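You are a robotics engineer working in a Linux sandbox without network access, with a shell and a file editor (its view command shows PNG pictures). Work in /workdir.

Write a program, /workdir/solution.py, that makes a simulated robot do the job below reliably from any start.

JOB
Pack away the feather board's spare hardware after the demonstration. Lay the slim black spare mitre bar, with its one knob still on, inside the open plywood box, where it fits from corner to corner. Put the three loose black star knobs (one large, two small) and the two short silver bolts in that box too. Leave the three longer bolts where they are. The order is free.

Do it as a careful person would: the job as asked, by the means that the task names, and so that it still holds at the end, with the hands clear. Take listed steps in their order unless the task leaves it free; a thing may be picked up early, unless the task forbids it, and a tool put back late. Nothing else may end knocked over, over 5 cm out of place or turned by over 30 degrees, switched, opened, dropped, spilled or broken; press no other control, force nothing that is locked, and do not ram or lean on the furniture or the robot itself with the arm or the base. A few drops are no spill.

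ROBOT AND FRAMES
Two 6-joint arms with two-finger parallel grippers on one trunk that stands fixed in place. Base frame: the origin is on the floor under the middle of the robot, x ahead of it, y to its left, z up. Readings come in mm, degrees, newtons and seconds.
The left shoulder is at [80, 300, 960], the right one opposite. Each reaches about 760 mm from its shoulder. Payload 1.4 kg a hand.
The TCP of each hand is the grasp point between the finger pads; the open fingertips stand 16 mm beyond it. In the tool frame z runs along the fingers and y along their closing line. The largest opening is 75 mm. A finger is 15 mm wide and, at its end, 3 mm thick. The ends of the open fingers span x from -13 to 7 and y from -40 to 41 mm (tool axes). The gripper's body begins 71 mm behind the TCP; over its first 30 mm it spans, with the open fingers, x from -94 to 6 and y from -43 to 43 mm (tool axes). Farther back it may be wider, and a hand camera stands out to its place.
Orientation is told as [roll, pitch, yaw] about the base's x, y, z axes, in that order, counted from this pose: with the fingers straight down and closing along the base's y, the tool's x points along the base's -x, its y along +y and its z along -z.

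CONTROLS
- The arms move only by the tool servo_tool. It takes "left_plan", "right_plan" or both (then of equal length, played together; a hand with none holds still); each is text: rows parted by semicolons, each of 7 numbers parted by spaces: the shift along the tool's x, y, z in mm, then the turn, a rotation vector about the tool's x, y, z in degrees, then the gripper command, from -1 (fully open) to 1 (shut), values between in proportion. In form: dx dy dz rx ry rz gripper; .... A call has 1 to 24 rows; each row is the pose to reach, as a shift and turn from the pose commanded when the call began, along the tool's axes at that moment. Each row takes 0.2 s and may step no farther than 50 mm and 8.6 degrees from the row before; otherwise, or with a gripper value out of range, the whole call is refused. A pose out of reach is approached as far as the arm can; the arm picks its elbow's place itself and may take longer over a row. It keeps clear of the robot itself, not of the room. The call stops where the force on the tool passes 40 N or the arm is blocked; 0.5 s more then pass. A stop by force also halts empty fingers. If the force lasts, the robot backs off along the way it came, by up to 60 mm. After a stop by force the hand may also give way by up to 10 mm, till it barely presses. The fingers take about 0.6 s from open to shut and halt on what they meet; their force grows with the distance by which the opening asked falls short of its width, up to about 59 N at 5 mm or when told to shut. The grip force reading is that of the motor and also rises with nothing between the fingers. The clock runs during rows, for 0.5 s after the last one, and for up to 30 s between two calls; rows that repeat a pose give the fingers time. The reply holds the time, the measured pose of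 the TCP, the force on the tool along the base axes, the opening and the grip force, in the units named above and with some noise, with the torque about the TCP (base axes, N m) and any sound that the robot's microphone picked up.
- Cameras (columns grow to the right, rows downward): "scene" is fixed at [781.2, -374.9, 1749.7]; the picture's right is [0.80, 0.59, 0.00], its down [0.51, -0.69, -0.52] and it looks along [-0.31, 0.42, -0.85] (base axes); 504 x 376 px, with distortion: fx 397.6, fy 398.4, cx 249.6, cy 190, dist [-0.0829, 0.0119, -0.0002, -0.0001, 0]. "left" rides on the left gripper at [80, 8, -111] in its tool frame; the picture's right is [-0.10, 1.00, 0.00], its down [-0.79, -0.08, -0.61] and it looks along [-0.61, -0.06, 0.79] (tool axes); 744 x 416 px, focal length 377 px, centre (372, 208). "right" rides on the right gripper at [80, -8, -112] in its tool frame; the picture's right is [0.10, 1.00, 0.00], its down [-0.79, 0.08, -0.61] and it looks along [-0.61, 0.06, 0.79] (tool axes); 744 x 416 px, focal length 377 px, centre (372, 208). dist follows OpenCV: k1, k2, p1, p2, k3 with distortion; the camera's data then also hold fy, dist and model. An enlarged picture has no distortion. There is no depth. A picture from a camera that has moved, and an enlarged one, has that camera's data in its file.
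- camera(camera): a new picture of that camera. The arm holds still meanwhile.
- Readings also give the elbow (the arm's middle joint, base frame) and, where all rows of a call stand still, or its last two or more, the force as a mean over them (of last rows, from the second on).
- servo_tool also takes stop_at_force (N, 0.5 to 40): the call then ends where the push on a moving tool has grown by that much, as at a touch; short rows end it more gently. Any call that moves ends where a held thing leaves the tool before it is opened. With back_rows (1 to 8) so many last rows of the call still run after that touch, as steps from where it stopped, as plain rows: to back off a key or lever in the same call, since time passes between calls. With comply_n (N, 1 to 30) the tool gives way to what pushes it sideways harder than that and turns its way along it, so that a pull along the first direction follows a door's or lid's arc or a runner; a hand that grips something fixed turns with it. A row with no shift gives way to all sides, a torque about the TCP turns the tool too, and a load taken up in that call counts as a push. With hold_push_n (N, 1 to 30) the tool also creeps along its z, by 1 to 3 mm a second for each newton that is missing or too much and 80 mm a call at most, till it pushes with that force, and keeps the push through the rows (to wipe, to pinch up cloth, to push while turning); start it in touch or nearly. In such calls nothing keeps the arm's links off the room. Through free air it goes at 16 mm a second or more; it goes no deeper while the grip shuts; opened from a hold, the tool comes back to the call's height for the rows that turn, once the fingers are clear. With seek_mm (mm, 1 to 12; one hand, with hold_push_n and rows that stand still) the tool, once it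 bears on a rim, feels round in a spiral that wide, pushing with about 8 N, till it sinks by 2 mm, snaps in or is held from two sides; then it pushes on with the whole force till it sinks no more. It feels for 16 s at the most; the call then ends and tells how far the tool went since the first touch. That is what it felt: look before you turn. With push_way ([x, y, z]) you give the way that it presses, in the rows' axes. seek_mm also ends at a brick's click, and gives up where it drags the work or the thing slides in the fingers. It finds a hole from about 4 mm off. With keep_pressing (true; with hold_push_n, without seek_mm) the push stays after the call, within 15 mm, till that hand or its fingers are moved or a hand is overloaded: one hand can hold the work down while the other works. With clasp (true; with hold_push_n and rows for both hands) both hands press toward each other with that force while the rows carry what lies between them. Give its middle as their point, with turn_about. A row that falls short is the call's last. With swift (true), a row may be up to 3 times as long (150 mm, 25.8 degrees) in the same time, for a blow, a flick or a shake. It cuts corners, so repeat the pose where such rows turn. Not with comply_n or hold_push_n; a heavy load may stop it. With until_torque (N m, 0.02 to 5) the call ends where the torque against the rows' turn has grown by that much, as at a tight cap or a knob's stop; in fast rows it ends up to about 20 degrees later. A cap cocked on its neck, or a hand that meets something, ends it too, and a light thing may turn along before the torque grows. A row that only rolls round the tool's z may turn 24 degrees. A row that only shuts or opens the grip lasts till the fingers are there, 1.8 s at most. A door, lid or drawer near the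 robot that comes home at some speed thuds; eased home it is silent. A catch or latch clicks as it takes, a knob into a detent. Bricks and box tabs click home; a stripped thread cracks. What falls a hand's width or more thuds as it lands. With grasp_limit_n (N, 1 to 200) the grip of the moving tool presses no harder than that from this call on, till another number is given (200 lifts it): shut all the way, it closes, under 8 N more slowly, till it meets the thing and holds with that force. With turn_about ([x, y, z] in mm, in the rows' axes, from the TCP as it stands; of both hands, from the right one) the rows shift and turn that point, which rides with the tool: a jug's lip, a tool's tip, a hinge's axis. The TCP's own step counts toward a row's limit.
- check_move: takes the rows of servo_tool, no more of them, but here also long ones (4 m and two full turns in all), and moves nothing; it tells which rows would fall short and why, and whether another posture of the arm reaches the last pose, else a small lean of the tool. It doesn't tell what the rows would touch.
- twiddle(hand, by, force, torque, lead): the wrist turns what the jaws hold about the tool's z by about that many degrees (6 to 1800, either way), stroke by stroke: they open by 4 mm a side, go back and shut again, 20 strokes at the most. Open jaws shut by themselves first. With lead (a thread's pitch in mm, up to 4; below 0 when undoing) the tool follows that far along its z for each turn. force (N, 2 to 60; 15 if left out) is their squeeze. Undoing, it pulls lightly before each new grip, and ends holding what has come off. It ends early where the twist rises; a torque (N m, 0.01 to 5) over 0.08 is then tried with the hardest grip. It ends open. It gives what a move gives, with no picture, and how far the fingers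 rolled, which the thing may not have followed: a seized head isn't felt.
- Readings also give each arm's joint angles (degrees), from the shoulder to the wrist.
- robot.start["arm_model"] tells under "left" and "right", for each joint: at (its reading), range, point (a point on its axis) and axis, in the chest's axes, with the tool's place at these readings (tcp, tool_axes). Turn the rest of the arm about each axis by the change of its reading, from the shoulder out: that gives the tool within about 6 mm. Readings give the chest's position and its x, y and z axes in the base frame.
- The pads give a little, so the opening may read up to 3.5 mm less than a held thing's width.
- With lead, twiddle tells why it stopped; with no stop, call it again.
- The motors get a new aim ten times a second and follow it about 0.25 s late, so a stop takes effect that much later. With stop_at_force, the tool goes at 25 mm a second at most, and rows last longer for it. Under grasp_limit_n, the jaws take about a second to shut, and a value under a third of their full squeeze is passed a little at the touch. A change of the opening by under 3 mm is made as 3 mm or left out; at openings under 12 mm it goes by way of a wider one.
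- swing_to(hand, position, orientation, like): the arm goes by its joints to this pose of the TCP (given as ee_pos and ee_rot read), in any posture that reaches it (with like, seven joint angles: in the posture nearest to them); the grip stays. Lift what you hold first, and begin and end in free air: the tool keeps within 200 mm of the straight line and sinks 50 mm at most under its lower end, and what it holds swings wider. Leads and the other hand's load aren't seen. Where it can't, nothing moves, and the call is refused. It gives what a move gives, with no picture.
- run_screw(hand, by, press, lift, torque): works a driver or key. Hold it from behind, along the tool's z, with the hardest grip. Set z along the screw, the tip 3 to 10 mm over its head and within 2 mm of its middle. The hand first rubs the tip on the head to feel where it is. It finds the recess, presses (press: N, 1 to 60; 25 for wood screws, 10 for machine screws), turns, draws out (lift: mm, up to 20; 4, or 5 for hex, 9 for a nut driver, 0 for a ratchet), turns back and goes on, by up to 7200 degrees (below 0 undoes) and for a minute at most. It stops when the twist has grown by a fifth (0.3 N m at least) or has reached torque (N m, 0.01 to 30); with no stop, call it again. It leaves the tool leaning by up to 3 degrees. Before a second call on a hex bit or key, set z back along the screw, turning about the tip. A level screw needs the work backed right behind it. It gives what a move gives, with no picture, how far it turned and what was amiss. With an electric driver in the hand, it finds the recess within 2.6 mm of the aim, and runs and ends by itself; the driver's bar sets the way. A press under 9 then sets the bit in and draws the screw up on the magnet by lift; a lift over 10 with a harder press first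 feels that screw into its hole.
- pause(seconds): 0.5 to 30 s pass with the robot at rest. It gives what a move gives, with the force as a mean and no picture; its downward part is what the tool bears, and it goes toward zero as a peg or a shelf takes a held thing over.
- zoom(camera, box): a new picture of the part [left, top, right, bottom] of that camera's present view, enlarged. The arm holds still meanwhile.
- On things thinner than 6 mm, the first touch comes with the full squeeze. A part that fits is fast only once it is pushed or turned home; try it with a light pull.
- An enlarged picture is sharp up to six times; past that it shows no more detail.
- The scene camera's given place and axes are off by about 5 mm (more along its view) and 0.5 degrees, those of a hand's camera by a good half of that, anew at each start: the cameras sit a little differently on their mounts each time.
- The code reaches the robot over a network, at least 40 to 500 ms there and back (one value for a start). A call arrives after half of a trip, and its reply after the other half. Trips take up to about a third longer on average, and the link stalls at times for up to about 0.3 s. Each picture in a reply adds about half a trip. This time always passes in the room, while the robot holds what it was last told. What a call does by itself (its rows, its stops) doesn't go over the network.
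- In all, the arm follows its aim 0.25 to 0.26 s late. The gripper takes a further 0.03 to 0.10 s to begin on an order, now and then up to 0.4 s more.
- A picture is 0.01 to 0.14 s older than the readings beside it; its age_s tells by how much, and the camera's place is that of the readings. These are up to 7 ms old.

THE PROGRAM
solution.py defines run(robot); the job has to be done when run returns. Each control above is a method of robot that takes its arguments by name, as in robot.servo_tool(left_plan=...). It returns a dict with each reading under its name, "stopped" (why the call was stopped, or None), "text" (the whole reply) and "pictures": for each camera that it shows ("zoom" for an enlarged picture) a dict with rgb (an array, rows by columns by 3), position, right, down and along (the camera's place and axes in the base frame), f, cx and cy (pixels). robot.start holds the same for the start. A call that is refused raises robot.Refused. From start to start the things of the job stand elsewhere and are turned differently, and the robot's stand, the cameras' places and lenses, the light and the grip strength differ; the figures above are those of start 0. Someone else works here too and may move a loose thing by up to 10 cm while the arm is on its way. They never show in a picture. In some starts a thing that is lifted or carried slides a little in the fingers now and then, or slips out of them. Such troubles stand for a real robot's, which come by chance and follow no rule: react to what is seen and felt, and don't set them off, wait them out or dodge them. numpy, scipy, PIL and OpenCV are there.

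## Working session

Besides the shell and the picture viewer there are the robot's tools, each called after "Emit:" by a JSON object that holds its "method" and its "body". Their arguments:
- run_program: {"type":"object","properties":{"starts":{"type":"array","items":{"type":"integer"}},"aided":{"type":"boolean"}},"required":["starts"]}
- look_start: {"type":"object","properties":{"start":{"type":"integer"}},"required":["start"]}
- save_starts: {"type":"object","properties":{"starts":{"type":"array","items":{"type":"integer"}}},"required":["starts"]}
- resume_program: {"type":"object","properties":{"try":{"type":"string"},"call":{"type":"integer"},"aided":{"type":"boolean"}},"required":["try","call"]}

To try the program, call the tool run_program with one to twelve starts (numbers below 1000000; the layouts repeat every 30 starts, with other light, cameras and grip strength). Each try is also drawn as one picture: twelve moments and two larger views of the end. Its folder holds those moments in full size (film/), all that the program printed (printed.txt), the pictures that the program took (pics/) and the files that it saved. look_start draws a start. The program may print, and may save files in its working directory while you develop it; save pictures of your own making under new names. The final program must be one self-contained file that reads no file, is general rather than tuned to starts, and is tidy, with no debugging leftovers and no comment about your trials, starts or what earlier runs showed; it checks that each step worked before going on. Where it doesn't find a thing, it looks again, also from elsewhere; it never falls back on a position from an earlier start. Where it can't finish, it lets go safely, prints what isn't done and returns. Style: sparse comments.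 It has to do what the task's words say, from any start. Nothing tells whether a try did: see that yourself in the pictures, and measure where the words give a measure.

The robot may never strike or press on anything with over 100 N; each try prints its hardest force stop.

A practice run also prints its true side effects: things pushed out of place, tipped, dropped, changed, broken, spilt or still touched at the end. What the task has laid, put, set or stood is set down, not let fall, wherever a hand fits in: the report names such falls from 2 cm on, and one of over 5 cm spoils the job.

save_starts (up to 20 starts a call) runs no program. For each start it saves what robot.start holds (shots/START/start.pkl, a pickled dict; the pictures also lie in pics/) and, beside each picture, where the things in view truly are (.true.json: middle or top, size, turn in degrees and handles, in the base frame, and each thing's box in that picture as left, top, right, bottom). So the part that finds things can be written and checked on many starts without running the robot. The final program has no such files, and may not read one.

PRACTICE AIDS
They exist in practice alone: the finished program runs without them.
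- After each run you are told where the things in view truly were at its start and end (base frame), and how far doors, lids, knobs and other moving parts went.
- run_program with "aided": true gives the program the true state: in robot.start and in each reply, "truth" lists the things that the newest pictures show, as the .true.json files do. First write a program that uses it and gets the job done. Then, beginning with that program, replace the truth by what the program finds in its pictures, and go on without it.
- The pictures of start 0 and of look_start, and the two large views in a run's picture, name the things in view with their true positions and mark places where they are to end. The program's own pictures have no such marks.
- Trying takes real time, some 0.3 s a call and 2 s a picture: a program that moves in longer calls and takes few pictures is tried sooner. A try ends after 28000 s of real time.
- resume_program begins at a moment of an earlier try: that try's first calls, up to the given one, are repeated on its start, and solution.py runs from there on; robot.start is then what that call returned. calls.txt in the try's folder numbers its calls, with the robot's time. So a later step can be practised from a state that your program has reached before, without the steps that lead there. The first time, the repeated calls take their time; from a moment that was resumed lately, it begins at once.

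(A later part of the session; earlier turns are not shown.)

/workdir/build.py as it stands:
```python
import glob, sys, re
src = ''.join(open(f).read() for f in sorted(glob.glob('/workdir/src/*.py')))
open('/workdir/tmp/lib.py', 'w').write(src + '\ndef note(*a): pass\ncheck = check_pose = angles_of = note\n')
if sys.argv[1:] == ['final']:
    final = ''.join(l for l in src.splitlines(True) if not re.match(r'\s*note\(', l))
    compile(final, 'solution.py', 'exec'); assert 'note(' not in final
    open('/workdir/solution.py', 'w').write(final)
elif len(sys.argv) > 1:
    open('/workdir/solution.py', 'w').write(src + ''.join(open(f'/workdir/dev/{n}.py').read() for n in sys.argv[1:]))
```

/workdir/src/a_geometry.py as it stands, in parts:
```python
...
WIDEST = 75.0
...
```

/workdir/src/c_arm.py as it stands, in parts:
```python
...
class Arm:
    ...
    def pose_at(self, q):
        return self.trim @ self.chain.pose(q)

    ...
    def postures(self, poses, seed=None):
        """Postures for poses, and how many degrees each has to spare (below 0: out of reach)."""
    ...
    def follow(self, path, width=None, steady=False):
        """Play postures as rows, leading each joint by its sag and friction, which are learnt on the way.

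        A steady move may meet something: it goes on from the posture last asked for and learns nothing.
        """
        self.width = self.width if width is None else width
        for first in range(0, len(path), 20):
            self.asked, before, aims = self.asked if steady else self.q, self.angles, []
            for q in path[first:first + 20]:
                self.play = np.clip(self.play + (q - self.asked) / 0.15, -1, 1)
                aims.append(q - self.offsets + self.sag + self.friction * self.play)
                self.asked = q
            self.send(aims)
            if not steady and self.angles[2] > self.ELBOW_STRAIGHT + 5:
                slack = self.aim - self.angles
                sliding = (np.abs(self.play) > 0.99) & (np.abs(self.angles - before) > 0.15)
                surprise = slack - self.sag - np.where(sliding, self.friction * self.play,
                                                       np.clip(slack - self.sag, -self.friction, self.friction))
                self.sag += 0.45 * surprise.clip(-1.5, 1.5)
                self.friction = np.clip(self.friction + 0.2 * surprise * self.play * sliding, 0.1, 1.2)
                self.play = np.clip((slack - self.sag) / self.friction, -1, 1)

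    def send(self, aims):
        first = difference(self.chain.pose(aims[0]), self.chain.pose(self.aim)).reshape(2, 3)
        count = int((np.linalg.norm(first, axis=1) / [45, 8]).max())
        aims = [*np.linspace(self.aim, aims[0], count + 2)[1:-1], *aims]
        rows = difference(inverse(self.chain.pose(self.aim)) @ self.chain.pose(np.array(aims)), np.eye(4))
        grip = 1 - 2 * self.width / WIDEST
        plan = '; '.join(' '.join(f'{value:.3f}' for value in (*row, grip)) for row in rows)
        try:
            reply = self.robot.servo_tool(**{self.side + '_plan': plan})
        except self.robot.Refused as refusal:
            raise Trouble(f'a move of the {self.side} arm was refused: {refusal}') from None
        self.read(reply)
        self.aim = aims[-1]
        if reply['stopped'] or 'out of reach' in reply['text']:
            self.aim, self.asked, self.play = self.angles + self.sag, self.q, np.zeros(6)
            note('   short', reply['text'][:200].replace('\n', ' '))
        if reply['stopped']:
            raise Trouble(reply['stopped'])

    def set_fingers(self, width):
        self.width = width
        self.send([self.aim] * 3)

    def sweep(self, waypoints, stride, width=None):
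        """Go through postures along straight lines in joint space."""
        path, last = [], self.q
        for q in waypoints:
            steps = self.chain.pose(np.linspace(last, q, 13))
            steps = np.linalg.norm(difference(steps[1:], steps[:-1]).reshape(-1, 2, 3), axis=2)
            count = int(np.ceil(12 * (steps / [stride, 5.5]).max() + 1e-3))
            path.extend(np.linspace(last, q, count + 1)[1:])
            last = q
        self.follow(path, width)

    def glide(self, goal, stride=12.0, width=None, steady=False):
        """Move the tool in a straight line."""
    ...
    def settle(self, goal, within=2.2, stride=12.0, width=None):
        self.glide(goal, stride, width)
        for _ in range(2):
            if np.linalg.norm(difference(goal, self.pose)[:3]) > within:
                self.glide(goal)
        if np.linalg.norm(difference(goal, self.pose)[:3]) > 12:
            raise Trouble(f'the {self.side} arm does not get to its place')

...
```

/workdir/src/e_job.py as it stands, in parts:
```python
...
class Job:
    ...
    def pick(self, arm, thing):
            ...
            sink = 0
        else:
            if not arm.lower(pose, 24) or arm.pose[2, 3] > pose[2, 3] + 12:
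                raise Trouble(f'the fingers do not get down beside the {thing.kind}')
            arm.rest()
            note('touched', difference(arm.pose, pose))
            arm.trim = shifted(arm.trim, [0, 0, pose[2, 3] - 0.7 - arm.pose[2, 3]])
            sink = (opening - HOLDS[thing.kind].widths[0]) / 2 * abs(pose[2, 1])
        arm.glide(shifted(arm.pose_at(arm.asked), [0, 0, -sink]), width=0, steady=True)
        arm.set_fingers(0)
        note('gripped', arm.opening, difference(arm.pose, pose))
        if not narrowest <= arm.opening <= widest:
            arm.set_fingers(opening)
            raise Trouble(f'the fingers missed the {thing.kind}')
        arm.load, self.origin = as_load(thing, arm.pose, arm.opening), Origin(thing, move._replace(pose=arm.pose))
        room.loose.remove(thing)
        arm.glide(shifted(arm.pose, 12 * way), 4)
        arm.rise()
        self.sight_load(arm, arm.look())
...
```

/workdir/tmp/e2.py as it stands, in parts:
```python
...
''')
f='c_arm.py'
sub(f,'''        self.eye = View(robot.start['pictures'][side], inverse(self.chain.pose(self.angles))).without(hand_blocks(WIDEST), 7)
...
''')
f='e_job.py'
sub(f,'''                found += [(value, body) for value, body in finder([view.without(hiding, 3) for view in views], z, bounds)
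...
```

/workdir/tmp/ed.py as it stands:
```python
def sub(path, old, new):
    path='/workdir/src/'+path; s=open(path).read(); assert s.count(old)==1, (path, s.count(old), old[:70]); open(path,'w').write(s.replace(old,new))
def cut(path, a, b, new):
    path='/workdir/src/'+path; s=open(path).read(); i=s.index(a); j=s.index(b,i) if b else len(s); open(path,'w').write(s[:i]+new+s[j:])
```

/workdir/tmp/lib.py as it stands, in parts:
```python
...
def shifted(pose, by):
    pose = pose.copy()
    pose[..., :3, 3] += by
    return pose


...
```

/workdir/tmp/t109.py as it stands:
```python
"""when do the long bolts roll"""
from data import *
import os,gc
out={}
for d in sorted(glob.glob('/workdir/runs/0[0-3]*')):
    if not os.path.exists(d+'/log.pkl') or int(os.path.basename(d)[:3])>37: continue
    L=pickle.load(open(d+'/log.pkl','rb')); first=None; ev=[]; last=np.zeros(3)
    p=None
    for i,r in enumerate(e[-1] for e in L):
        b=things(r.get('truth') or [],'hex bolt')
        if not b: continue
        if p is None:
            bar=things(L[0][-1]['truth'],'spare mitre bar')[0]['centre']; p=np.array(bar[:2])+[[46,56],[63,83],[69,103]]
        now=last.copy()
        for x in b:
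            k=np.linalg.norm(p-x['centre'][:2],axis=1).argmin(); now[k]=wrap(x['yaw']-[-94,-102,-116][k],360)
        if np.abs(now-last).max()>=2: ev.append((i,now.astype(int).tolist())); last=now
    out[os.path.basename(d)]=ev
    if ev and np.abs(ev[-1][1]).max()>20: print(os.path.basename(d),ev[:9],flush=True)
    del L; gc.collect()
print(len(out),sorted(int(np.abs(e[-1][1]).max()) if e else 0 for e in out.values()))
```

```bash
cd /workdir && grep -n -A7 '^Hold\b\|^Hold =' src/a_geometry.py; grep -n -A6 'def widths' src/a_geometry.py; cd tmp && python3 - <<'EOF'
from ed import *
sub('c_arm.py','''        self.width = self.width if width is None else width
        for first''','''        self.width = self.width if width is None else width
        for first''')
sub('c_arm.py','''        grip = 1 - 2 * self.width / WIDEST
        plan = '; '.join(' '.join(f'{value:.3f}' for value in (*row, grip)) for row in rows)
''','''        widths = np.linspace(self.opening, self.width, len(rows) + 1)[1:] if self.easing else [self.width] * len(rows)
        plan = '; '.join(' '.join(f'{value:.3f}' for value in row) for row in np.c_[rows, 1 - 2 * np.divide(widths, WIDEST)])
''')
EOF
cd .. && git status 2>/dev/null | head -2; grep -n 'easing\|follow(\|send(' src/*.py
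```

```text
145:Hold = namedtuple('Hold', 'along height widths period')
146-HOLDS = {
147-    'bar': Hold(BAR_BALANCE, 5, (14, 23), 180),
148-    'large knob': Hold(0, 22, (38, 57), 36),
149-    'small knob': Hold(0, 20.5, (28, 47), 90),
150-    'short bolt': Hold(-4, 4, (3, 14.5), 180),
151-}
152-
184:    def widths(self):
185-        narrowest, widest = HOLDS[self.kind].widths
186-        return (0.4 * narrowest, widest + 10) if self.askew else (narrowest, widest)
187-
188-    def cloud(self, step=7):
189-        return np.vstack([prism(outline(solid, step), *solid[5:]) for solid in self.solids])
190-
src/c_arm.py:73:    def follow(self, path, width=None, steady=False):
src/c_arm.py:85:            self.send(aims)
src/c_arm.py:95:    def send(self, aims):
src/c_arm.py:100:        widths = np.linspace(self.opening, self.width, len(rows) + 1)[1:] if self.easing else [self.width] * len(rows)
src/c_arm.py:116:        self.send([self.aim] * 3)
src/c_arm.py:127:        self.follow(path, width)
src/c_arm.py:137:        self.follow(path, width, steady)
src/c_arm.py:182:        self.send([self.angles + self.sag + self.friction * self.play])
```

```bash
cd /workdir/tmp && python3 - <<'EOF'
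from ed import *
sub('c_arm.py','''        widths = np.linspace(self.opening, self.width, len(rows) + 1)[1:] if self.easing else [self.width] * len(rows)
        plan = '; '.join(' '.join(f'{value:.3f}' for value in row) for row in np.c_[rows, 1 - 2 * np.divide(widths, WIDEST)])
''','''        widths = np.linspace(min(self.opening, WIDEST) if gradually else self.width, self.width, len(rows) + 1)[1:]
        plan = '; '.join(' '.join(f'{value:.3f}' for value in row) for row in np.c_[rows, 1 - 2 * widths / WIDEST])
''')
sub('c_arm.py','def send(self, aims):','def send(self, aims, gradually=False):')
sub('c_arm.py','def follow(self, path, width=None, steady=False):','def follow(self, path, width=None, steady=False, gradually=False):')
sub('c_arm.py','            self.send(aims)\n','            self.send(aims, gradually)\n')
sub('c_arm.py','''    def sweep(self,''','''    def shut(self, width, sink):
        """Close the fingers while sinking; gradually down to the width, so as not to jolt what they rest on."""
        q = self.postures(shifted(self.pose_at(self.asked), [0, 0, -sink])[None], self.q)[0][0]
        count = max(int((self.opening - width) / 4.2), 1)
        self.follow(np.linspace(self.asked, q, count + 1)[1:], width, steady=True, gradually=True)
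        self.set_fingers(0)

    def sweep(self,''')
sub('e_job.py','''        arm.glide(shifted(arm.pose_at(arm.asked), [0, 0, -sink]), width=0, steady=True)
        arm.set_fingers(0)
''','''        arm.shut(narrowest, sink)
''')
EOF
cd .. && grep -n 'glide(\|settle(' src/*.py | cut -c1-150
```

```text
src/c_arm.py:136:    def glide(self, goal, stride=12.0, width=None, steady=False):
src/c_arm.py:146:    def settle(self, goal, within=2.2, stride=12.0, width=None):
src/c_arm.py:147:        self.glide(goal, stride, width)
src/c_arm.py:150:                self.glide(goal)
src/c_arm.py:157:        self.glide(goal, 6.0, steady=True)
src/c_arm.py:183:            self.glide(self.pose_at(self.hover))
src/e_job.py:486:        arm.settle(shifted(pose, 32 * way), 3)
src/e_job.py:488:        arm.settle(shifted(pose, 30 * way))
src/e_job.py:493:            arm.settle(pose, 2.5)
src/e_job.py:509:        arm.glide(shifted(arm.pose, 12 * way), 4)
src/e_job.py:535:            arm.settle(shifted(pose, way * (height - FLOOR_Z)))
src/e_job.py:628:            arm.glide(shifted(arm.pose, [0, 0, 95]), 25)
```

```bash
cd /workdir/tmp && python3 - <<'EOF'
from ed import *
sub('c_arm.py','def glide(self, goal, stride=12.0, width=None, steady=False):','def glide(self, goal, stride=12.0, steady=False):')
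sub('c_arm.py','        self.follow(path, width, steady)\n','        self.follow(path, steady=steady)\n')
sub('c_arm.py','''    def settle(self, goal, within=2.2, stride=12.0, width=None):
        self.glide(goal, stride, width)
''','''    def settle(self, goal, within=2.2):
        self.glide(goal)
''')
EOF
cd .. && python3 build.py rec main && python3 tmp/lint.py | tail -5
```

```text
undefined {'kw'}
unused globals []
long lines 11 lines 2072
```

Emit:
{"method": "run_program", "body": {"starts": [418], "aided": true}}

```text
start 418: the program ran to its end; ended at 415 s after 250 calls; force stops 0; side effects: none; picture: runs/064_start418/film.png
truly, at the start (base frame, mm): spare mitre bar middle [539.0, 177.0, 918.0], turned 144.0 degrees; plywood box top [470.0, -32.0, 875.0], turned 10.0 degrees; large star knob middle [527.0, 260.0, 905.0], turned 110.0 degrees; plywood box middle [470.0, -32.0, 901.0], turned 10.0 degrees; small four-lobed knob middle [447.0, -266.0, 883.0], turned 57.0 degrees; small four-lobed knob middle [505.0, 342.0, 903.0], turned -98.0 degrees; short hex bolt middle [412.0, 153.0, 894.0], turned 179.0 degrees; short hex bolt middle [402.0, -168.0, 874.0], turned -180.0 degrees; threaded star knob middle [468.0, 228.0, 918.0], turned 144.0 degrees; fence lock lever middle [227.0, 488.0, 772.0], turned to -0.0 degrees (shut 0.0, open 70.0); walnut panel middle [577.0, 258.0, 880.0], turned 88.0 degrees; tall board far knob middle [520.0, -177.0, 1013.0], turned to 0.0 degrees (shut 0.0, open 270.0); hex bolt middle [585.0, 233.0, 894.0], turned -94.0 degrees; hex bolt middle [602.0, 260.0, 894.0], turned -102.0 degrees; hex bolt middle [608.0, 280.0, 894.0], turned -116.0 degrees; tall board side knob middle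 [625.0, -154.0, 930.0], turned to 0.0 degrees (shut 0.0, open 270.0)
truly, at the end (base frame, mm): spare mitre bar middle [474.0, -39.0, 903.0], turned 153.0 degrees; plywood box top [470.0, -32.0, 875.0], turned 10.0 degrees; large star knob middle [455.0, -78.0, 890.0], turned 46.0 degrees; plywood box middle [470.0, -32.0, 901.0], turned 10.0 degrees; small four-lobed knob middle [460.0, -6.0, 888.0], turned 72.0 degrees; small four-lobed knob middle [510.0, -2.0, 888.0], turned 161.0 degrees; short hex bolt middle [403.0, -52.0, 880.0], turned 167.0 degrees; short hex bolt middle [541.0, -30.0, 880.0], turned -128.0 degrees; fence lock lever middle [227.0, 488.0, 772.0], turned to -0.0 degrees (shut 0.0, open 70.0); tall board far knob middle [520.0, -177.0, 1013.0], turned to 0.0 degrees (shut 0.0, open 270.0); plywood board middle [544.0, 603.0, 879.0], turned 90.0 degrees; walnut panel middle [577.0, 258.0, 880.0], turned 88.0 degrees; hex bolt middle [608.0, 280.0, 894.0], turned -116.0 degrees; hex bolt middle [585.0, 233.0, 894.0], turned -94.0 degrees; hex bolt middle [602.0, 260.0, 894.0], turned -102.0 degrees; rip fence middle [645.0, 488.0, 896.0], slid to 0.0 (shut -90.0, open 360.0)
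truly, parts that move: fence lock lever turns from 0 (shut) to 70 (open) degrees: -0 at the start, -0 to -0 on the way, -0 at the end; tall board far knob turns from 0 (shut) to 270 (open) degrees: 0 at the start, 0 to 0 on the way, 0 at the end; tall board side knob turns from 0 (shut) to 270 (open) degrees: 0 at the start, 0 to 0 on the way, 0 at the end; tall board comb slides from 0 (shut) to 9 (open) mm: 0 at the start, 0 to 0 on the way, 0 at the end; hold-down arm turns from 0 (shut) to 60 (open) degrees: -0 at the start, -0 to -0 on the way, -0 at the end; small board magnet knob turns from 0 (shut) to 180 (open) degrees: -0 at the start, -0 to -0 on the way, -0 at the end; rip fence slides from -90 (shut) to 360 (open) mm: 0 at the start, 0 to 0 on the way, 0 at the end; small magnetic board comb slides from 0 (shut) to 8 (open) mm: -0 at the start, -0 to -0 on the way, -0 at the end
The bar, three knobs and two short bolts are in the box.
```

Emit:
{"method": "run_program", "body": {"starts": [258,223,481,483,487,489,492,495,499], "aided": true}}

```text
start 258: the program ran to its end; ended at 441 s after 286 calls; force stops 0; side effects: none; picture: runs/065_start258/film.png
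truly, at the start (base frame, mm): spare mitre bar middle [589.0, 77.0, 918.0], turned 144.0 degrees; plywood box top [569.0, -125.0, 875.0], turned -11.0 degrees; large star knob middle [577.0, 160.0, 905.0], turned 110.0 degrees; plywood box middle [569.0, -125.0, 901.0], turned -11.0 degrees; small four-lobed knob middle [431.0, -401.0, 883.0], turned 4.0 degrees; small four-lobed knob middle [513.0, 261.0, 903.0], turned -59.0 degrees; short hex bolt middle [462.0, 53.0, 894.0], turned 179.0 degrees; short hex bolt middle [452.0, -268.0, 874.0], turned -180.0 degrees; threaded star knob middle [518.0, 128.0, 918.0], turned 144.0 degrees; tall board far knob middle [570.0, -277.0, 1013.0], turned to 0.0 degrees (shut 0.0, open 270.0); walnut panel middle [627.0, 158.0, 880.0], turned 88.0 degrees; hex bolt middle [635.0, 133.0, 894.0], turned -94.0 degrees; hex bolt middle [652.0, 160.0, 894.0], turned -102.0 degrees; hex bolt middle [658.0, 180.0, 894.0], turned -116.0 degrees; tall board comb middle [696.0, -312.0, 939.0], slid to 0.0 (shut 0.0, open 9.0); tall black feather board middle [697.0, -277.0, 944.0], turned -180.0 degrees
truly, at the end (base frame, mm): spare mitre bar middle [575.0, -126.0, 903.0], turned 134.0 degrees; plywood box top [569.0, -125.0, 875.0], turned -11.0 degrees; large star knob middle [570.0, -147.0, 890.0], turned 84.0 degrees; plywood box middle [569.0, -125.0, 901.0], turned -11.0 degrees; small four-lobed knob middle [635.0, -116.0, 888.0], turned 60.0 degrees; small four-lobed knob middle [506.0, -155.0, 888.0], turned -163.0 degrees; short hex bolt middle [589.0, -84.0, 880.0], turned -125.0 degrees; short hex bolt middle [522.0, -101.0, 884.0], turned -67.0 degrees; fence lock lever middle [277.0, 388.0, 772.0], turned to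 -0.0 degrees (shut 0.0, open 70.0); tall board far knob middle [570.0, -277.0, 1013.0], turned to 0.0 degrees (shut 0.0, open 270.0); teal board fifth feather middle [515.0, 633.0, 880.0], turned to 0.0 degrees (shut 0.0, open 14.0); plywood board middle [594.0, 503.0, 879.0], turned 90.0 degrees; teal board fourth feather middle [539.0, 633.0, 880.0], turned to 0.0 degrees (shut 0.0, open 14.0); teal board third feather middle [563.0, 633.0, 880.0], turned to 0.0 degrees (shut 0.0, open 14.0); teal board second feather middle [587.0, 633.0, 880.0], turned to 0.0 degrees (shut 0.0, open 14.0); teal feather board rear knob middle [483.0, 771.0, 917.0], turned to 0.0 degrees (shut 0.0, open 270.0)
truly, parts that move: tall board far knob turns from 0 (shut) to 270 (open) degrees: 0 at the start, 0 to 0 on the way, 0 at the end; tall board comb slides from 0 (shut) to 9 (open) mm: 0 at the start, 0 to 0 on the way, 0 at the end; hold-down arm turns from 0 (shut) to 60 (open) degrees: -0 at the start, -0 to -0 on the way, -0 at the end; teal board fifth feather turns from 0 (shut) to 14 (open) degrees: 0 at the start, 0 to 0 on the way, 0 at the end; teal board fourth feather turns from 0 (shut) to 14 (open) degrees: 0 at the start, 0 to 0 on the way, 0 at the end; flat board far knob turns from 0 (shut) to 270 (open) degrees: 0 at the start, 0 to 0 on the way, 0 at the end; tall board near knob turns from 0 (shut) to 270 (open) degrees: 0 at the start, 0 to 0 on the way, 0 at the end; teal board third feather turns from 0 (shut) to 14 (open) degrees: 0 at the start, 0 to 0 on the way, 0 at the end
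The bar, three knobs and two short bolts are in the box.

start 223: the program ran to its end; ended at 416 s after 276 calls; force stops 0; side effects: none; picture: runs/065_start223/film.png
truly, at the start (base frame, mm): spare mitre bar middle [589.0, 227.0, 918.0], turned 144.0 degrees; plywood box top [547.0, 39.0, 875.0], turned 2.0 degrees; large star knob middle [577.0, 310.0, 905.0], turned 110.0 degrees; plywood box middle [547.0, 39.0, 901.0], turned 2.0 degrees; small four-lobed knob middle [541.0, -231.0, 883.0], turned -161.0 degrees; small four-lobed knob middle [553.0, 408.0, 903.0], turned -122.0 degrees; short hex bolt middle [462.0, 203.0, 894.0], turned 179.0 degrees; short hex bolt middle [452.0, -118.0, 874.0], turned -180.0 degrees; threaded star knob middle [518.0, 278.0, 918.0], turned 144.0 degrees; fence lock lever middle [277.0, 538.0, 772.0], turned to -0.0 degrees (shut 0.0, open 70.0); tall board far knob middle [570.0, -127.0, 1013.0], turned to 0.0 degrees (shut 0.0, open 270.0); walnut panel middle [627.0, 308.0, 880.0], turned 88.0 degrees; tall board comb middle [696.0, -162.0, 939.0], slid to 0.0 (shut 0.0, open 9.0); hex bolt middle [635.0, 283.0, 894.0], turned -94.0 degrees; tall board side knob middle [675.0, -104.0, 930.0], turned to 0.0 degrees (shut 0.0, open 270.0); tall black feather board middle [697.0, -127.0, 944.0], turned -180.0 degrees
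truly, at the end (base frame, mm): spare mitre bar middle [552.0, 35.0, 903.0], turned 144.0 degrees; plywood box top [549.0, 40.0, 875.0], turned 2.0 degrees; large star knob middle [535.0, 0.0, 890.0], turned 36.0 degrees; plywood box middle [549.0, 40.0, 901.0], turned 2.0 degrees; small four-lobed knob middle [562.0, 84.0, 888.0], turned 157.0 degrees; small four-lobed knob middle [608.0, 51.0, 888.0], turned 171.0 degrees; short hex bolt middle [485.0, 12.0, 880.0], turned 97.0 degrees; short hex bolt middle [507.0, 29.0, 880.0], turned 107.0 degrees; fence lock lever middle [277.0, 538.0, 772.0], turned to -0.0 degrees (shut 0.0, open 70.0); walnut panel middle [627.0, 308.0, 880.0], turned 88.0 degrees; threaded star knob middle [481.0, 86.0, 903.0], turned 144.0 degrees; hex bolt middle [635.0, 283.0, 894.0], turned -94.0 degrees; plywood board middle [594.0, 653.0, 879.0], turned 90.0 degrees; tall board far knob middle [570.0, -127.0, 1013.0], turned to 0.0 degrees (shut 0.0, open 270.0)
truly, parts that move: fence lock lever turns from 0 (shut) to 70 (open) degrees: -0 at the start, -0 to -0 on the way, -0 at the end; tall board far knob turns from 0 (shut) to 270 (open) degrees: 0 at the start, 0 to 0 on the way, 0 at the end; tall board comb slides from 0 (shut) to 9 (open) mm: 0 at the start, 0 to 0 on the way, 0 at the end; tall board side knob turns from 0 (shut) to 270 (open) degrees: 0 at the start, 0 to 0 on the way, 0 at the end; hold-down arm turns from 0 (shut) to 60 (open) degrees: -0 at the start, -0 to -0 on the way, -0 at the end; tall board near knob turns from 0 (shut) to 270 (open) degrees: 0 at the start, 0 to 0 on the way, 0 at the end; flat board far knob turns from 0 (shut) to 270 (open) degrees: 0 at the start, 0 to 0 on the way, 0 at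 the end; small board magnet knob turns from 0 (shut) to 180 (open) degrees: -0 at the start, -0 to -0 on the way, -0 at the end
The bar, three knobs and two short bolts are in the box.

start 481: the program ran to its end; ended at 501 s after 286 calls; force stops 0; side effects: none; picture: runs/065_start481/film.png
truly, at the start (base frame, mm): spare mitre bar middle [589.0, 177.0, 918.0], turned 144.0 degrees; plywood box top [506.0, -27.0, 875.0], turned 94.0 degrees; large star knob middle [577.0, 260.0, 905.0], turned 110.0 degrees; plywood box middle [506.0, -27.0, 901.0], turned 94.0 degrees; small four-lobed knob middle [462.0, -278.0, 883.0], turned 138.0 degrees; small four-lobed knob middle [448.0, 324.0, 903.0], turned 105.0 degrees; short hex bolt middle [462.0, 153.0, 894.0], turned 179.0 degrees; short hex bolt middle [452.0, -168.0, 874.0], turned -180.0 degrees; fence lock lever middle [277.0, 488.0, 772.0], turned to -0.0 degrees (shut 0.0, open 70.0); threaded star knob middle [518.0, 228.0, 918.0], turned 144.0 degrees; tall board far knob middle [570.0, -177.0, 1013.0], turned to 0.0 degrees (shut 0.0, open 270.0); tall board comb middle [696.0, -212.0, 939.0], slid to 0.0 (shut 0.0, open 9.0); tall board side knob middle [675.0, -154.0, 930.0], turned to 0.0 degrees (shut 0.0, open 270.0); walnut panel middle [627.0, 258.0, 880.0], turned 88.0 degrees; tall black feather board middle [697.0, -177.0, 944.0], turned -180.0 degrees; hold-down arm middle [672.0, -179.0, 1041.0], turned to -0.0 degrees (shut 0.0, open 60.0)
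truly, at the end (base frame, mm): spare mitre bar middle [508.0, -30.0, 903.0], turned 130.0 degrees; plywood box top [506.0, -27.0, 875.0], turned 94.0 degrees; large star knob middle [548.0, 1.0, 890.0], turned 128.0 degrees; plywood box middle [506.0, -27.0, 901.0], turned 94.0 degrees; small four-lobed knob middle [452.0, -36.0, 888.0], turned 130.0 degrees; small four-lobed knob middle [486.0, -81.0, 888.0], turned 122.0 degrees; short hex bolt middle [521.0, 33.0, 880.0], turned -140.0 degrees; short hex bolt middle [543.0, -97.0, 885.0], turned -177.0 degrees; tall board far knob middle [570.0, -177.0, 1013.0], turned to 0.0 degrees (shut 0.0, open 270.0); plywood board middle [594.0, 603.0, 879.0], turned 90.0 degrees; walnut panel middle [627.0, 258.0, 880.0], turned 88.0 degrees; hex bolt middle [635.0, 232.0, 895.0], turned -78.0 degrees; hex bolt middle [657.0, 278.0, 895.0], turned -93.0 degrees; hex bolt middle [652.0, 258.0, 895.0], turned -82.0 degrees
truly, parts that move: fence lock lever turns from 0 (shut) to 70 (open) degrees: -0 at the start, -0 to -0 on the way, -0 at the end; tall board far knob turns from 0 (shut) to 270 (open) degrees: 0 at the start, 0 to 0 on the way, 0 at the end; tall board comb slides from 0 (shut) to 9 (open) mm: 0 at the start, 0 to 0 on the way, 0 at the end; tall board side knob turns from 0 (shut) to 270 (open) degrees: 0 at the start, 0 to 0 on the way, 0 at the end; hold-down arm turns from 0 (shut) to 60 (open) degrees: -0 at the start, -0 to -0 on the way, -0 at the end; tall board near knob turns from 0 (shut) to 270 (open) degrees: 0 at the start, 0 to 0 on the way, 0 at the end; rip fence slides from -90 (shut) to 360 (open) mm: 0 at the start, 0 to 0 on the way, 0 at the end; small board magnet knob turns from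 0 (shut) to 180 (open) degrees: -0 at the start, -0 to -0 on the way, -0 at the end
Setback: the fingers missed the small knob
The bar, three knobs and two short bolts are in the box.

start 483: the program ran to its end; ended at 366 s after 266 calls; force stops 0; side effects: none; picture: runs/065_start483/film.png
truly, at the start (base frame, mm): spare mitre bar middle [589.0, 177.0, 918.0], turned 144.0 degrees; plywood box top [510.0, -20.0, 875.0], turned 90.0 degrees; large star knob middle [577.0, 260.0, 905.0], turned 110.0 degrees; plywood box middle [510.0, -20.0, 901.0], turned 90.0 degrees; small four-lobed knob middle [480.0, -346.0, 883.0], turned -64.0 degrees; small four-lobed knob middle [557.0, 359.0, 903.0], turned 119.0 degrees; short hex bolt middle [462.0, 153.0, 894.0], turned 179.0 degrees; short hex bolt middle [452.0, -168.0, 874.0], turned -180.0 degrees; threaded star knob middle [518.0, 228.0, 918.0], turned 144.0 degrees; walnut panel middle [627.0, 258.0, 880.0], turned 88.0 degrees; tall board far knob middle [570.0, -177.0, 1013.0], turned to 0.0 degrees (shut 0.0, open 270.0); hex bolt middle [635.0, 233.0, 894.0], turned -94.0 degrees; hex bolt middle [652.0, 260.0, 894.0], turned -102.0 degrees; hex bolt middle [658.0, 280.0, 894.0], turned -116.0 degrees; tall board comb middle [696.0, -212.0, 939.0], slid to 0.0 (shut 0.0, open 9.0); tall board side knob middle [675.0, -154.0, 930.0], turned to 0.0 degrees (shut 0.0, open 270.0)
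truly, at the end (base frame, mm): spare mitre bar middle [518.0, -19.0, 903.0], turned 126.0 degrees; plywood box top [510.0, -19.0, 875.0], turned 90.0 degrees; large star knob middle [558.0, 4.0, 890.0], turned 120.0 degrees; plywood box middle [510.0, -19.0, 901.0], turned 90.0 degrees; small four-lobed knob middle [472.0, -7.0, 888.0], turned -39.0 degrees; small four-lobed knob middle [496.0, -60.0, 888.0], turned 50.0 degrees; short hex bolt middle [531.0, 42.0, 880.0], turned 83.0 degrees; short hex bolt middle [551.0, 63.0, 880.0], turned 94.0 degrees; plywood board middle [594.0, 603.0, 879.0], turned 90.0 degrees; tall board far knob middle [570.0, -177.0, 1013.0], turned to 0.0 degrees (shut 0.0, open 270.0); walnut panel middle [627.0, 258.0, 880.0], turned 88.0 degrees; threaded star knob middle [466.0, 51.0, 903.0], turned 126.0 degrees; hex bolt middle [635.0, 233.0, 894.0], turned -94.0 degrees; hex bolt middle [658.0, 280.0, 894.0], turned -116.0 degrees; hex bolt middle [652.0, 260.0, 894.0], turned -102.0 degrees
truly, parts that move: tall board far knob turns from 0 (shut) to 270 (open) degrees: 0 at the start, 0 to 0 on the way, 0 at the end; tall board comb slides from 0 (shut) to 9 (open) mm: 0 at the start, 0 to 0 on the way, 0 at the end; tall board side knob turns from 0 (shut) to 270 (open) degrees: 0 at the start, 0 to 0 on the way, 0 at the end; hold-down arm turns from 0 (shut) to 60 (open) degrees: -0 at the start, -0 to -0 on the way, -0 at the end; tall board near knob turns from 0 (shut) to 270 (open) degrees: 0 at the start, 0 to 0 on the way, 0 at the end; fence lock lever turns from 0 (shut) to 70 (open) degrees: -0 at the start, -0 to -0 on the way, -0 at the end; small board magnet knob turns from 0 (shut) to 180 (open) degrees: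 -0 at the start, -0 to -0 on the way, -0 at the end; rip fence slides from -90 (shut) to 360 (open) mm: 0 at the start, 0 to 0 on the way, 0 at the end
The bar, three knobs and two short bolts are in the box.

start 487: the program ran to its end; ended at 427 s after 286 calls; force stops 0; side effects: none; picture: runs/065_start487/film.png
truly, at the start (base frame, mm): spare mitre bar middle [639.0, 227.0, 918.0], turned 144.0 degrees; plywood box top [551.0, 34.0, 875.0], turned -171.0 degrees; large star knob middle [627.0, 310.0, 905.0], turned 110.0 degrees; plywood box middle [551.0, 34.0, 901.0], turned -171.0 degrees; small four-lobed knob middle [551.0, -180.0, 883.0], turned -28.0 degrees; small four-lobed knob middle [511.0, 394.0, 903.0], turned -140.0 degrees; short hex bolt middle [512.0, 203.0, 894.0], turned 179.0 degrees; short hex bolt middle [502.0, -118.0, 874.0], turned -180.0 degrees; threaded star knob middle [568.0, 278.0, 918.0], turned 144.0 degrees; walnut panel middle [677.0, 308.0, 880.0], turned 88.0 degrees; hex bolt middle [685.0, 283.0, 894.0], turned -94.0 degrees; tall board far knob middle [620.0, -127.0, 1013.0], turned to 0.0 degrees (shut 0.0, open 270.0); hex bolt middle [702.0, 310.0, 894.0], turned -102.0 degrees; hex bolt middle [708.0, 330.0, 894.0], turned -116.0 degrees; tall board comb middle [746.0, -162.0, 939.0], slid to 0.0 (shut 0.0, open 9.0); tall board side knob middle [725.0, -104.0, 930.0], turned to 0.0 degrees (shut 0.0, open 270.0)
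truly, at the end (base frame, mm): spare mitre bar middle [552.0, 29.0, 903.0], turned 151.0 degrees; plywood box top [551.0, 34.0, 875.0], turned -171.0 degrees; large star knob middle [540.0, -10.0, 890.0], turned 44.0 degrees; plywood box middle [551.0, 34.0, 901.0], turned -171.0 degrees; small four-lobed knob middle [550.0, 80.0, 888.0], turned -21.0 degrees; small four-lobed knob middle [610.0, 57.0, 888.0], turned 179.0 degrees; short hex bolt middle [493.0, 2.0, 880.0], turned 104.0 degrees; short hex bolt middle [500.0, 28.0, 880.0], turned 112.0 degrees; threaded star knob middle [475.0, 71.0, 903.0], turned 151.0 degrees
truly, parts that move: tall board far knob turns from 0 (shut) to 270 (open) degrees: 0 at the start, 0 to 0 on the way, 0 at the end; tall board comb slides from 0 (shut) to 9 (open) mm: 0 at the start, 0 to 0 on the way, 0 at the end; tall board side knob turns from 0 (shut) to 270 (open) degrees: 0 at the start, 0 to 0 on the way, 0 at the end; hold-down arm turns from 0 (shut) to 60 (open) degrees: -0 at the start, -0 to -0 on the way, -0 at the end; small board magnet knob turns from 0 (shut) to 180 (open) degrees: -0 at the start, -0 to -0 on the way, -0 at the end; rip fence slides from -90 (shut) to 360 (open) mm: 0 at the start, 0 to 0 on the way, 0 at the end; small magnetic board comb slides from 0 (shut) to 8 (open) mm: -0 at the start, -0 to -0 on the way, -0 at the end; flat board far knob turns from 0 (shut) to 270 (open) degrees: 0 at the start, 0 to 0 on the way, 0 at the end
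Setback: the fingers meet something at the large knob
The bar, three knobs and two short bolts are in the box.

start 489: the program ran to its end; ended at 446 s after 300 calls; force stops 0; side effects: none; picture: runs/065_start489/film.png
truly, at the start (base frame, mm): spare mitre bar middle [639.0, 177.0, 918.0], turned 144.0 degrees; plywood box top [623.0, -21.0, 875.0], turned -176.0 degrees; large star knob middle [627.0, 260.0, 905.0], turned 110.0 degrees; plywood box middle [623.0, -21.0, 901.0], turned -176.0 degrees; small four-lobed knob middle [522.0, -299.0, 883.0], turned -46.0 degrees; small four-lobed knob middle [547.0, 320.0, 903.0], turned 152.0 degrees; short hex bolt middle [512.0, 153.0, 894.0], turned 179.0 degrees; short hex bolt middle [502.0, -168.0, 874.0], turned -180.0 degrees; threaded star knob middle [568.0, 228.0, 918.0], turned 144.0 degrees; fence lock lever middle [327.0, 488.0, 772.0], turned to -0.0 degrees (shut 0.0, open 70.0); walnut panel middle [677.0, 258.0, 880.0], turned 88.0 degrees; tall board far knob middle [620.0, -177.0, 1013.0], turned to 0.0 degrees (shut 0.0, open 270.0); hex bolt middle [685.0, 233.0, 894.0], turned -94.0 degrees; hex bolt middle [702.0, 260.0, 894.0], turned -102.0 degrees; hex bolt middle [708.0, 280.0, 894.0], turned -116.0 degrees; tall board side knob middle [725.0, -154.0, 930.0], turned to 0.0 degrees (shut 0.0, open 270.0)
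truly, at the end (base frame, mm): spare mitre bar middle [626.0, -24.0, 903.0], turned 147.0 degrees; plywood box top [623.0, -21.0, 875.0], turned -176.0 degrees; large star knob middle [627.0, -50.0, 890.0], turned 103.0 degrees; plywood box middle [623.0, -21.0, 901.0], turned -176.0 degrees; small four-lobed knob middle [623.0, 25.0, 888.0], turned -25.0 degrees; small four-lobed knob middle [580.0, -63.0, 888.0], turned 132.0 degrees; short hex bolt middle [677.0, -20.0, 880.0], turned -169.0 degrees; short hex bolt middle [585.0, -28.0, 880.0], turned 93.0 degrees; fence lock lever middle [327.0, 488.0, 772.0], turned to -0.0 degrees (shut 0.0, open 70.0)
truly, parts that move: fence lock lever turns from 0 (shut) to 70 (open) degrees: -0 at the start, -0 to -0 on the way, -0 at the end; tall board far knob turns from 0 (shut) to 270 (open) degrees: 0 at the start, 0 to 0 on the way, 0 at the end; tall board side knob turns from 0 (shut) to 270 (open) degrees: 0 at the start, 0 to 0 on the way, 0 at the end; tall board comb slides from 0 (shut) to 9 (open) mm: 0 at the start, 0 to 0 on the way, 0 at the end; hold-down arm turns from 0 (shut) to 60 (open) degrees: -0 at the start, -0 to -0 on the way, -0 at the end; tall board near knob turns from 0 (shut) to 270 (open) degrees: 0 at the start, 0 to 0 on the way, 0 at the end; small board magnet knob turns from 0 (shut) to 180 (open) degrees: -0 at the start, -0 to -0 on the way, -0 at the end; rip fence slides from -90 (shut) to 360 (open) mm: 0 at the start, 0 to 0 on the way, 0 at the end
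Setback: the small knob has moved
The bar, three knobs and two short bolts are in the box.

start 492: the program ran to its end; ended at 417 s after 269 calls; force stops 0; side effects: none; picture: runs/065_start492/film.png
truly, at the start (base frame, mm): spare mitre bar middle [639.0, 127.0, 918.0], turned 144.0 degrees; plywood box top [579.0, -69.0, 875.0], turned -7.0 degrees; large star knob middle [627.0, 210.0, 905.0], turned 110.0 degrees; plywood box middle [579.0, -69.0, 901.0], turned -7.0 degrees; small four-lobed knob middle [603.0, -315.0, 883.0], turned -92.0 degrees; small four-lobed knob middle [503.0, 292.0, 903.0], turned -69.0 degrees; short hex bolt middle [512.0, 103.0, 894.0], turned 179.0 degrees; short hex bolt middle [502.0, -218.0, 874.0], turned -180.0 degrees; fence lock lever middle [327.0, 438.0, 772.0], turned to -0.0 degrees (shut 0.0, open 70.0); threaded star knob middle [568.0, 178.0, 918.0], turned 144.0 degrees; tall board far knob middle [620.0, -227.0, 1013.0], turned to 0.0 degrees (shut 0.0, open 270.0); walnut panel middle [677.0, 208.0, 880.0], turned 88.0 degrees; hex bolt middle [685.0, 183.0, 894.0], turned -94.0 degrees; hex bolt middle [702.0, 210.0, 894.0], turned -102.0 degrees; hex bolt middle [708.0, 230.0, 894.0], turned -116.0 degrees; tall board side knob middle [725.0, -204.0, 930.0], turned to 0.0 degrees (shut 0.0, open 270.0)
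truly, at the end (base frame, mm): spare mitre bar middle [585.0, -75.0, 903.0], turned 138.0 degrees; plywood box top [579.0, -69.0, 875.0], turned -7.0 degrees; large star knob middle [575.0, -94.0, 890.0], turned 90.0 degrees; plywood box middle [579.0, -69.0, 901.0], turned -7.0 degrees; small four-lobed knob middle [635.0, -59.0, 888.0], turned -78.0 degrees; small four-lobed knob middle [522.0, -99.0, 888.0], turned -149.0 degrees; short hex bolt middle [584.0, -35.0, 880.0], turned -122.0 degrees; short hex bolt middle [589.0, -8.0, 880.0], turned 129.0 degrees; tall board far knob middle [620.0, -227.0, 1013.0], turned to 0.0 degrees (shut 0.0, open 270.0); plywood board middle [644.0, 553.0, 879.0], turned 90.0 degrees
truly, parts that move: fence lock lever turns from 0 (shut) to 70 (open) degrees: -0 at the start, -0 to -0 on the way, -0 at the end; tall board far knob turns from 0 (shut) to 270 (open) degrees: 0 at the start, 0 to 0 on the way, 0 at the end; tall board side knob turns from 0 (shut) to 270 (open) degrees: 0 at the start, 0 to 0 on the way, 0 at the end; tall board comb slides from 0 (shut) to 9 (open) mm: 0 at the start, 0 to 0 on the way, 0 at the end; hold-down arm turns from 0 (shut) to 60 (open) degrees: -0 at the start, -0 to -0 on the way, -0 at the end; tall board near knob turns from 0 (shut) to 270 (open) degrees: 0 at the start, 0 to 0 on the way, 0 at the end; rip fence slides from -90 (shut) to 360 (open) mm: 0 at the start, 0 to 0 on the way, 0 at the end; small board magnet knob turns from 0 (shut) to 180 (open) degrees: -0 at the start, -0 to -0 on the way, -0 at the end
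The bar, three knobs and two short bolts are in the box.

start 495: the program ran to its end; ended at 409 s after 280 calls; force stops 0; side effects: none; picture: runs/065_start495/film.png
truly, at the start (base frame, mm): spare mitre bar middle [539.0, 227.0, 918.0], turned 144.0 degrees; plywood box top [469.0, 37.0, 875.0], turned 167.0 degrees; large star knob middle [527.0, 310.0, 905.0], turned 110.0 degrees; plywood box middle [469.0, 37.0, 901.0], turned 167.0 degrees; small four-lobed knob middle [401.0, -174.0, 883.0], turned -4.0 degrees; small four-lobed knob middle [498.0, 396.0, 903.0], turned -154.0 degrees; short hex bolt middle [412.0, 203.0, 894.0], turned 179.0 degrees; short hex bolt middle [402.0, -118.0, 874.0], turned -180.0 degrees; threaded star knob middle [468.0, 278.0, 918.0], turned 144.0 degrees; walnut panel middle [577.0, 308.0, 880.0], turned 88.0 degrees; hex bolt middle [585.0, 283.0, 894.0], turned -94.0 degrees; hex bolt middle [602.0, 310.0, 894.0], turned -102.0 degrees; tall board far knob middle [520.0, -127.0, 1013.0], turned to 0.0 degrees (shut 0.0, open 270.0); hex bolt middle [608.0, 330.0, 894.0], turned -116.0 degrees; tall board comb middle [646.0, -162.0, 939.0], slid to 0.0 (shut 0.0, open 9.0); tall board side knob middle [625.0, -104.0, 930.0], turned to 0.0 degrees (shut 0.0, open 270.0)
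truly, at the end (base frame, mm): spare mitre bar middle [473.0, 30.0, 903.0], turned 131.0 degrees; plywood box top [469.0, 37.0, 875.0], turned 168.0 degrees; large star knob middle [443.0, -1.0, 890.0], turned 28.0 degrees; plywood box middle [469.0, 37.0, 901.0], turned 168.0 degrees; small four-lobed knob middle [489.0, 67.0, 888.0], turned -14.0 degrees; small four-lobed knob middle [531.0, 44.0, 888.0], turned 122.0 degrees; short hex bolt middle [401.0, 52.0, 880.0], turned 105.0 degrees; short hex bolt middle [484.0, -29.0, 880.0], turned 64.0 degrees; walnut panel middle [577.0, 308.0, 880.0], turned 88.0 degrees; plywood board middle [544.0, 653.0, 879.0], turned 90.0 degrees; hex bolt middle [585.0, 283.0, 894.0], turned -94.0 degrees; threaded star knob middle [415.0, 96.0, 903.0], turned 131.0 degrees; hex bolt middle [608.0, 330.0, 894.0], turned -116.0 degrees; hex bolt middle [602.0, 310.0, 894.0], turned -102.0 degrees; tall board far knob middle [520.0, -127.0, 1013.0], turned to 0.0 degrees (shut 0.0, open 270.0); rip fence middle [645.0, 538.0, 896.0], slid to 0.0 (shut -90.0, open 360.0)
truly, parts that move: tall board far knob turns from 0 (shut) to 270 (open) degrees: 0 at the start, 0 to 0 on the way, 0 at the end; tall board comb slides from 0 (shut) to 9 (open) mm: 0 at the start, 0 to 0 on the way, 0 at the end; tall board side knob turns from 0 (shut) to 270 (open) degrees: 0 at the start, 0 to 0 on the way, 0 at the end; hold-down arm turns from 0 (shut) to 60 (open) degrees: -0 at the start, -0 to -0 on the way, -0 at the end; rip fence slides from -90 (shut) to 360 (open) mm: 0 at the start, 0 to 0 on the way, 0 at the end; small board magnet knob turns from 0 (shut) to 180 (open) degrees: -0 at the start, -0 to -0 on the way, -0 at the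 end; small magnetic board comb slides from 0 (shut) to 8 (open) mm: -0 at the start, -0 to -0 on the way, -0 at the end; flat board far knob turns from 0 (shut) to 270 (open) degrees: 0 at the start, 0 to 0 on the way, 0 at the end
The bar, three knobs and two short bolts are in the box.

start 499: the program ran to its end; ended at 404 s after 272 calls; force stops 0; side effects: none; picture: runs/065_start499/film.png
truly, at the start (base frame, mm): spare mitre bar middle [589.0, 227.0, 918.0], turned 144.0 degrees; plywood box top [536.0, 1.0, 875.0], turned 0.0 degrees; large star knob middle [577.0, 310.0, 905.0], turned 110.0 degrees; plywood box middle [536.0, 1.0, 901.0], turned 0.0 degrees; small four-lobed knob middle [508.0, -282.0, 883.0], turned 45.0 degrees; small four-lobed knob middle [493.0, 402.0, 903.0], turned 29.0 degrees; short hex bolt middle [462.0, 203.0, 894.0], turned 179.0 degrees; short hex bolt middle [452.0, -118.0, 874.0], turned -180.0 degrees; threaded star knob middle [518.0, 278.0, 918.0], turned 144.0 degrees; fence lock lever middle [277.0, 538.0, 772.0], turned to -0.0 degrees (shut 0.0, open 70.0); tall board far knob middle [570.0, -127.0, 1013.0], turned to 0.0 degrees (shut 0.0, open 270.0); walnut panel middle [627.0, 308.0, 880.0], turned 88.0 degrees; hex bolt middle [635.0, 283.0, 894.0], turned -94.0 degrees; tall board comb middle [696.0, -162.0, 939.0], slid to 0.0 (shut 0.0, open 9.0); tall board side knob middle [675.0, -104.0, 930.0], turned to 0.0 degrees (shut 0.0, open 270.0); hex bolt middle [652.0, 310.0, 894.0], turned -102.0 degrees
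truly, at the end (base frame, mm): spare mitre bar middle [543.0, -6.0, 903.0], turned 144.0 degrees; plywood box top [536.0, 1.0, 875.0], turned 0.0 degrees; large star knob middle [521.0, -47.0, 890.0], turned 47.0 degrees; plywood box middle [536.0, 1.0, 901.0], turned 0.0 degrees; small four-lobed knob middle [532.0, 41.0, 888.0], turned 60.0 degrees; small four-lobed knob middle [585.0, 22.0, 888.0], turned -91.0 degrees; short hex bolt middle [614.0, -24.0, 879.0], turned 11.0 degrees; short hex bolt middle [475.0, -8.0, 880.0], turned 104.0 degrees; fence lock lever middle [277.0, 538.0, 772.0], turned to -0.0 degrees (shut 0.0, open 70.0); walnut panel middle [627.0, 308.0, 880.0], turned 88.0 degrees; hex bolt middle [635.0, 283.0, 894.0], turned -94.0 degrees; plywood board middle [594.0, 653.0, 879.0], turned 90.0 degrees; hex bolt middle [658.0, 330.0, 894.0], turned -116.0 degrees; hex bolt middle [652.0, 310.0, 894.0], turned -102.0 degrees; tall board far knob middle [570.0, -127.0, 1013.0], turned to 0.0 degrees (shut 0.0, open 270.0)
truly, parts that move: fence lock lever turns from 0 (shut) to 70 (open) degrees: -0 at the start, -0 to -0 on the way, -0 at the end; tall board far knob turns from 0 (shut) to 270 (open) degrees: 0 at the start, 0 to 0 on the way, 0 at the end; tall board comb slides from 0 (shut) to 9 (open) mm: 0 at the start, 0 to 0.3 on the way, 0 at the end; tall board side knob turns from 0 (shut) to 270 (open) degrees: 0 at the start, 0 to 0 on the way, 0 at the end; hold-down arm turns from 0 (shut) to 60 (open) degrees: -0 at the start, -0 to -0 on the way, -0 at the end; tall board near knob turns from 0 (shut) to 270 (open) degrees: 0 at the start, 0 to 0 on the way, 0 at the end; flat board far knob turns from 0 (shut) to 270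 (open) degrees: 0 at the start, 0 to 0 on the way, 0 at the end; small board magnet knob turns from 0 (shut) to 180 (open) degrees: -0 at the start, -0 to -0 on the way, -0 at the end
Setback: the small knob has moved
The bar, three knobs and two short bolts are in the box.
```

```bash
cd /workdir; grep -B12 -A7 'TROUBLE' runs/065_start481/notes.txt | grep -v '  step\|rim' | cut -c1-170; echo; grep -B9 -A5 'TROUBLE' runs/065_start487/notes.txt | cut -c1-170; cd tmp; sed -i "s#runs/0\[0-3\]\*#runs/06[4-9]*#; s# or int(os.path.basename(d)\[:3\])>37##; s#max()>20#max()>3#" t109.py; python3 t109.py 0
```

```text
[88] down [ 1.8 -2.8 -0.8 -0.6 -0.7 -0.2]
[91] placed [528.  -6. 875.] yaw 58 err [-19.7  -6.7] true yaw 128 tilt 0 z [875.0, 905.0]
[94] found [(1.42, 'small knob', array([429., 321., 890.]))]
[95] grasp small knob [429. 321. 890.] yaw 60 err [-18.7  -3.4] true yaw 105 tilt 0 z [890.0, 917.0] cost 2 [62. 28.  0.] 69.0 [33.8]
[98] aim [-0.8  1.5  1.4]
[105] gripped 0.0 [ 0.  -0.3 -2.5 -0.1  0.2 -0. ]
[106] TROUBLE the fingers missed the small knob
[111] found []
[113] found [(1.07, 'small knob', array([486., 316., 890.]))]
[115] found [(0.7, 'small knob', array([491., 319., 890.]))]
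[116] grasp small knob [486. 316. 890.] yaw 60 err [-21.9  -5.7] true yaw 106 tilt 0 z [890.0, 917.0] cost 2 [-25.  27.   2.] 69.0 [45.]
[119] aim [-2.  -3.6 -0. ]

[60] placed [553.  28. 875.] yaw 152 err [ 0.7 -1.1] true yaw 151 tilt 0 z [875.0, 931.0]
[61] refit 0.18
[61] confirm True [553.  26. 903.] tilt 0/0 err [ 1. -3.  0.] knob [ 1. -3.  0.] True
[63] found [(1.11, 'large knob', array([629., 308., 890.]))]
[64] grasp large knob [629. 305. 890.] yaw 38 err [ 2.1 -4.7] true yaw 110 tilt 0 z [890.0, 920.0] cost 2 [-7. 33.  1.] 75.0 [13.9]
[68] aim [-0.3 -2.7  0.4]
[70]    step [ 2.9 -0.   5.1] 6.52
[71]    step [-0.3 -1.  -3.1] -8.19
[72]    step [ 0.1 -0.7  2. ] 5.09
[72] TROUBLE the fingers meet something at the large knob
[77] found [(1.13, 'large knob', array([629., 306., 890.]))]
[78] grasp large knob [629. 305. 890.] yaw 36 err [ 2.1 -4.7] true yaw 110 tilt 0 z [890.0, 920.0] cost 2 [-12.  33.   2.] 74.63 [13.9]
[81] aim [-0.3 -1.8  0.4]
[84]    step [-0.5  0.2 -0.2] 0.68
[85]    step [-0.1  0.4  1.3] 1.46
065_start481 [(215, [16, 20, 23])]
065_start487 [(39, [8, 8, 7])]
065_start489 [(36, [13, 13, 0])]
065_start492 [(33, [12, 12, 0])]
10 [0, 0, 0, 0, 0, 0, 8, 12, 13, 23]
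```

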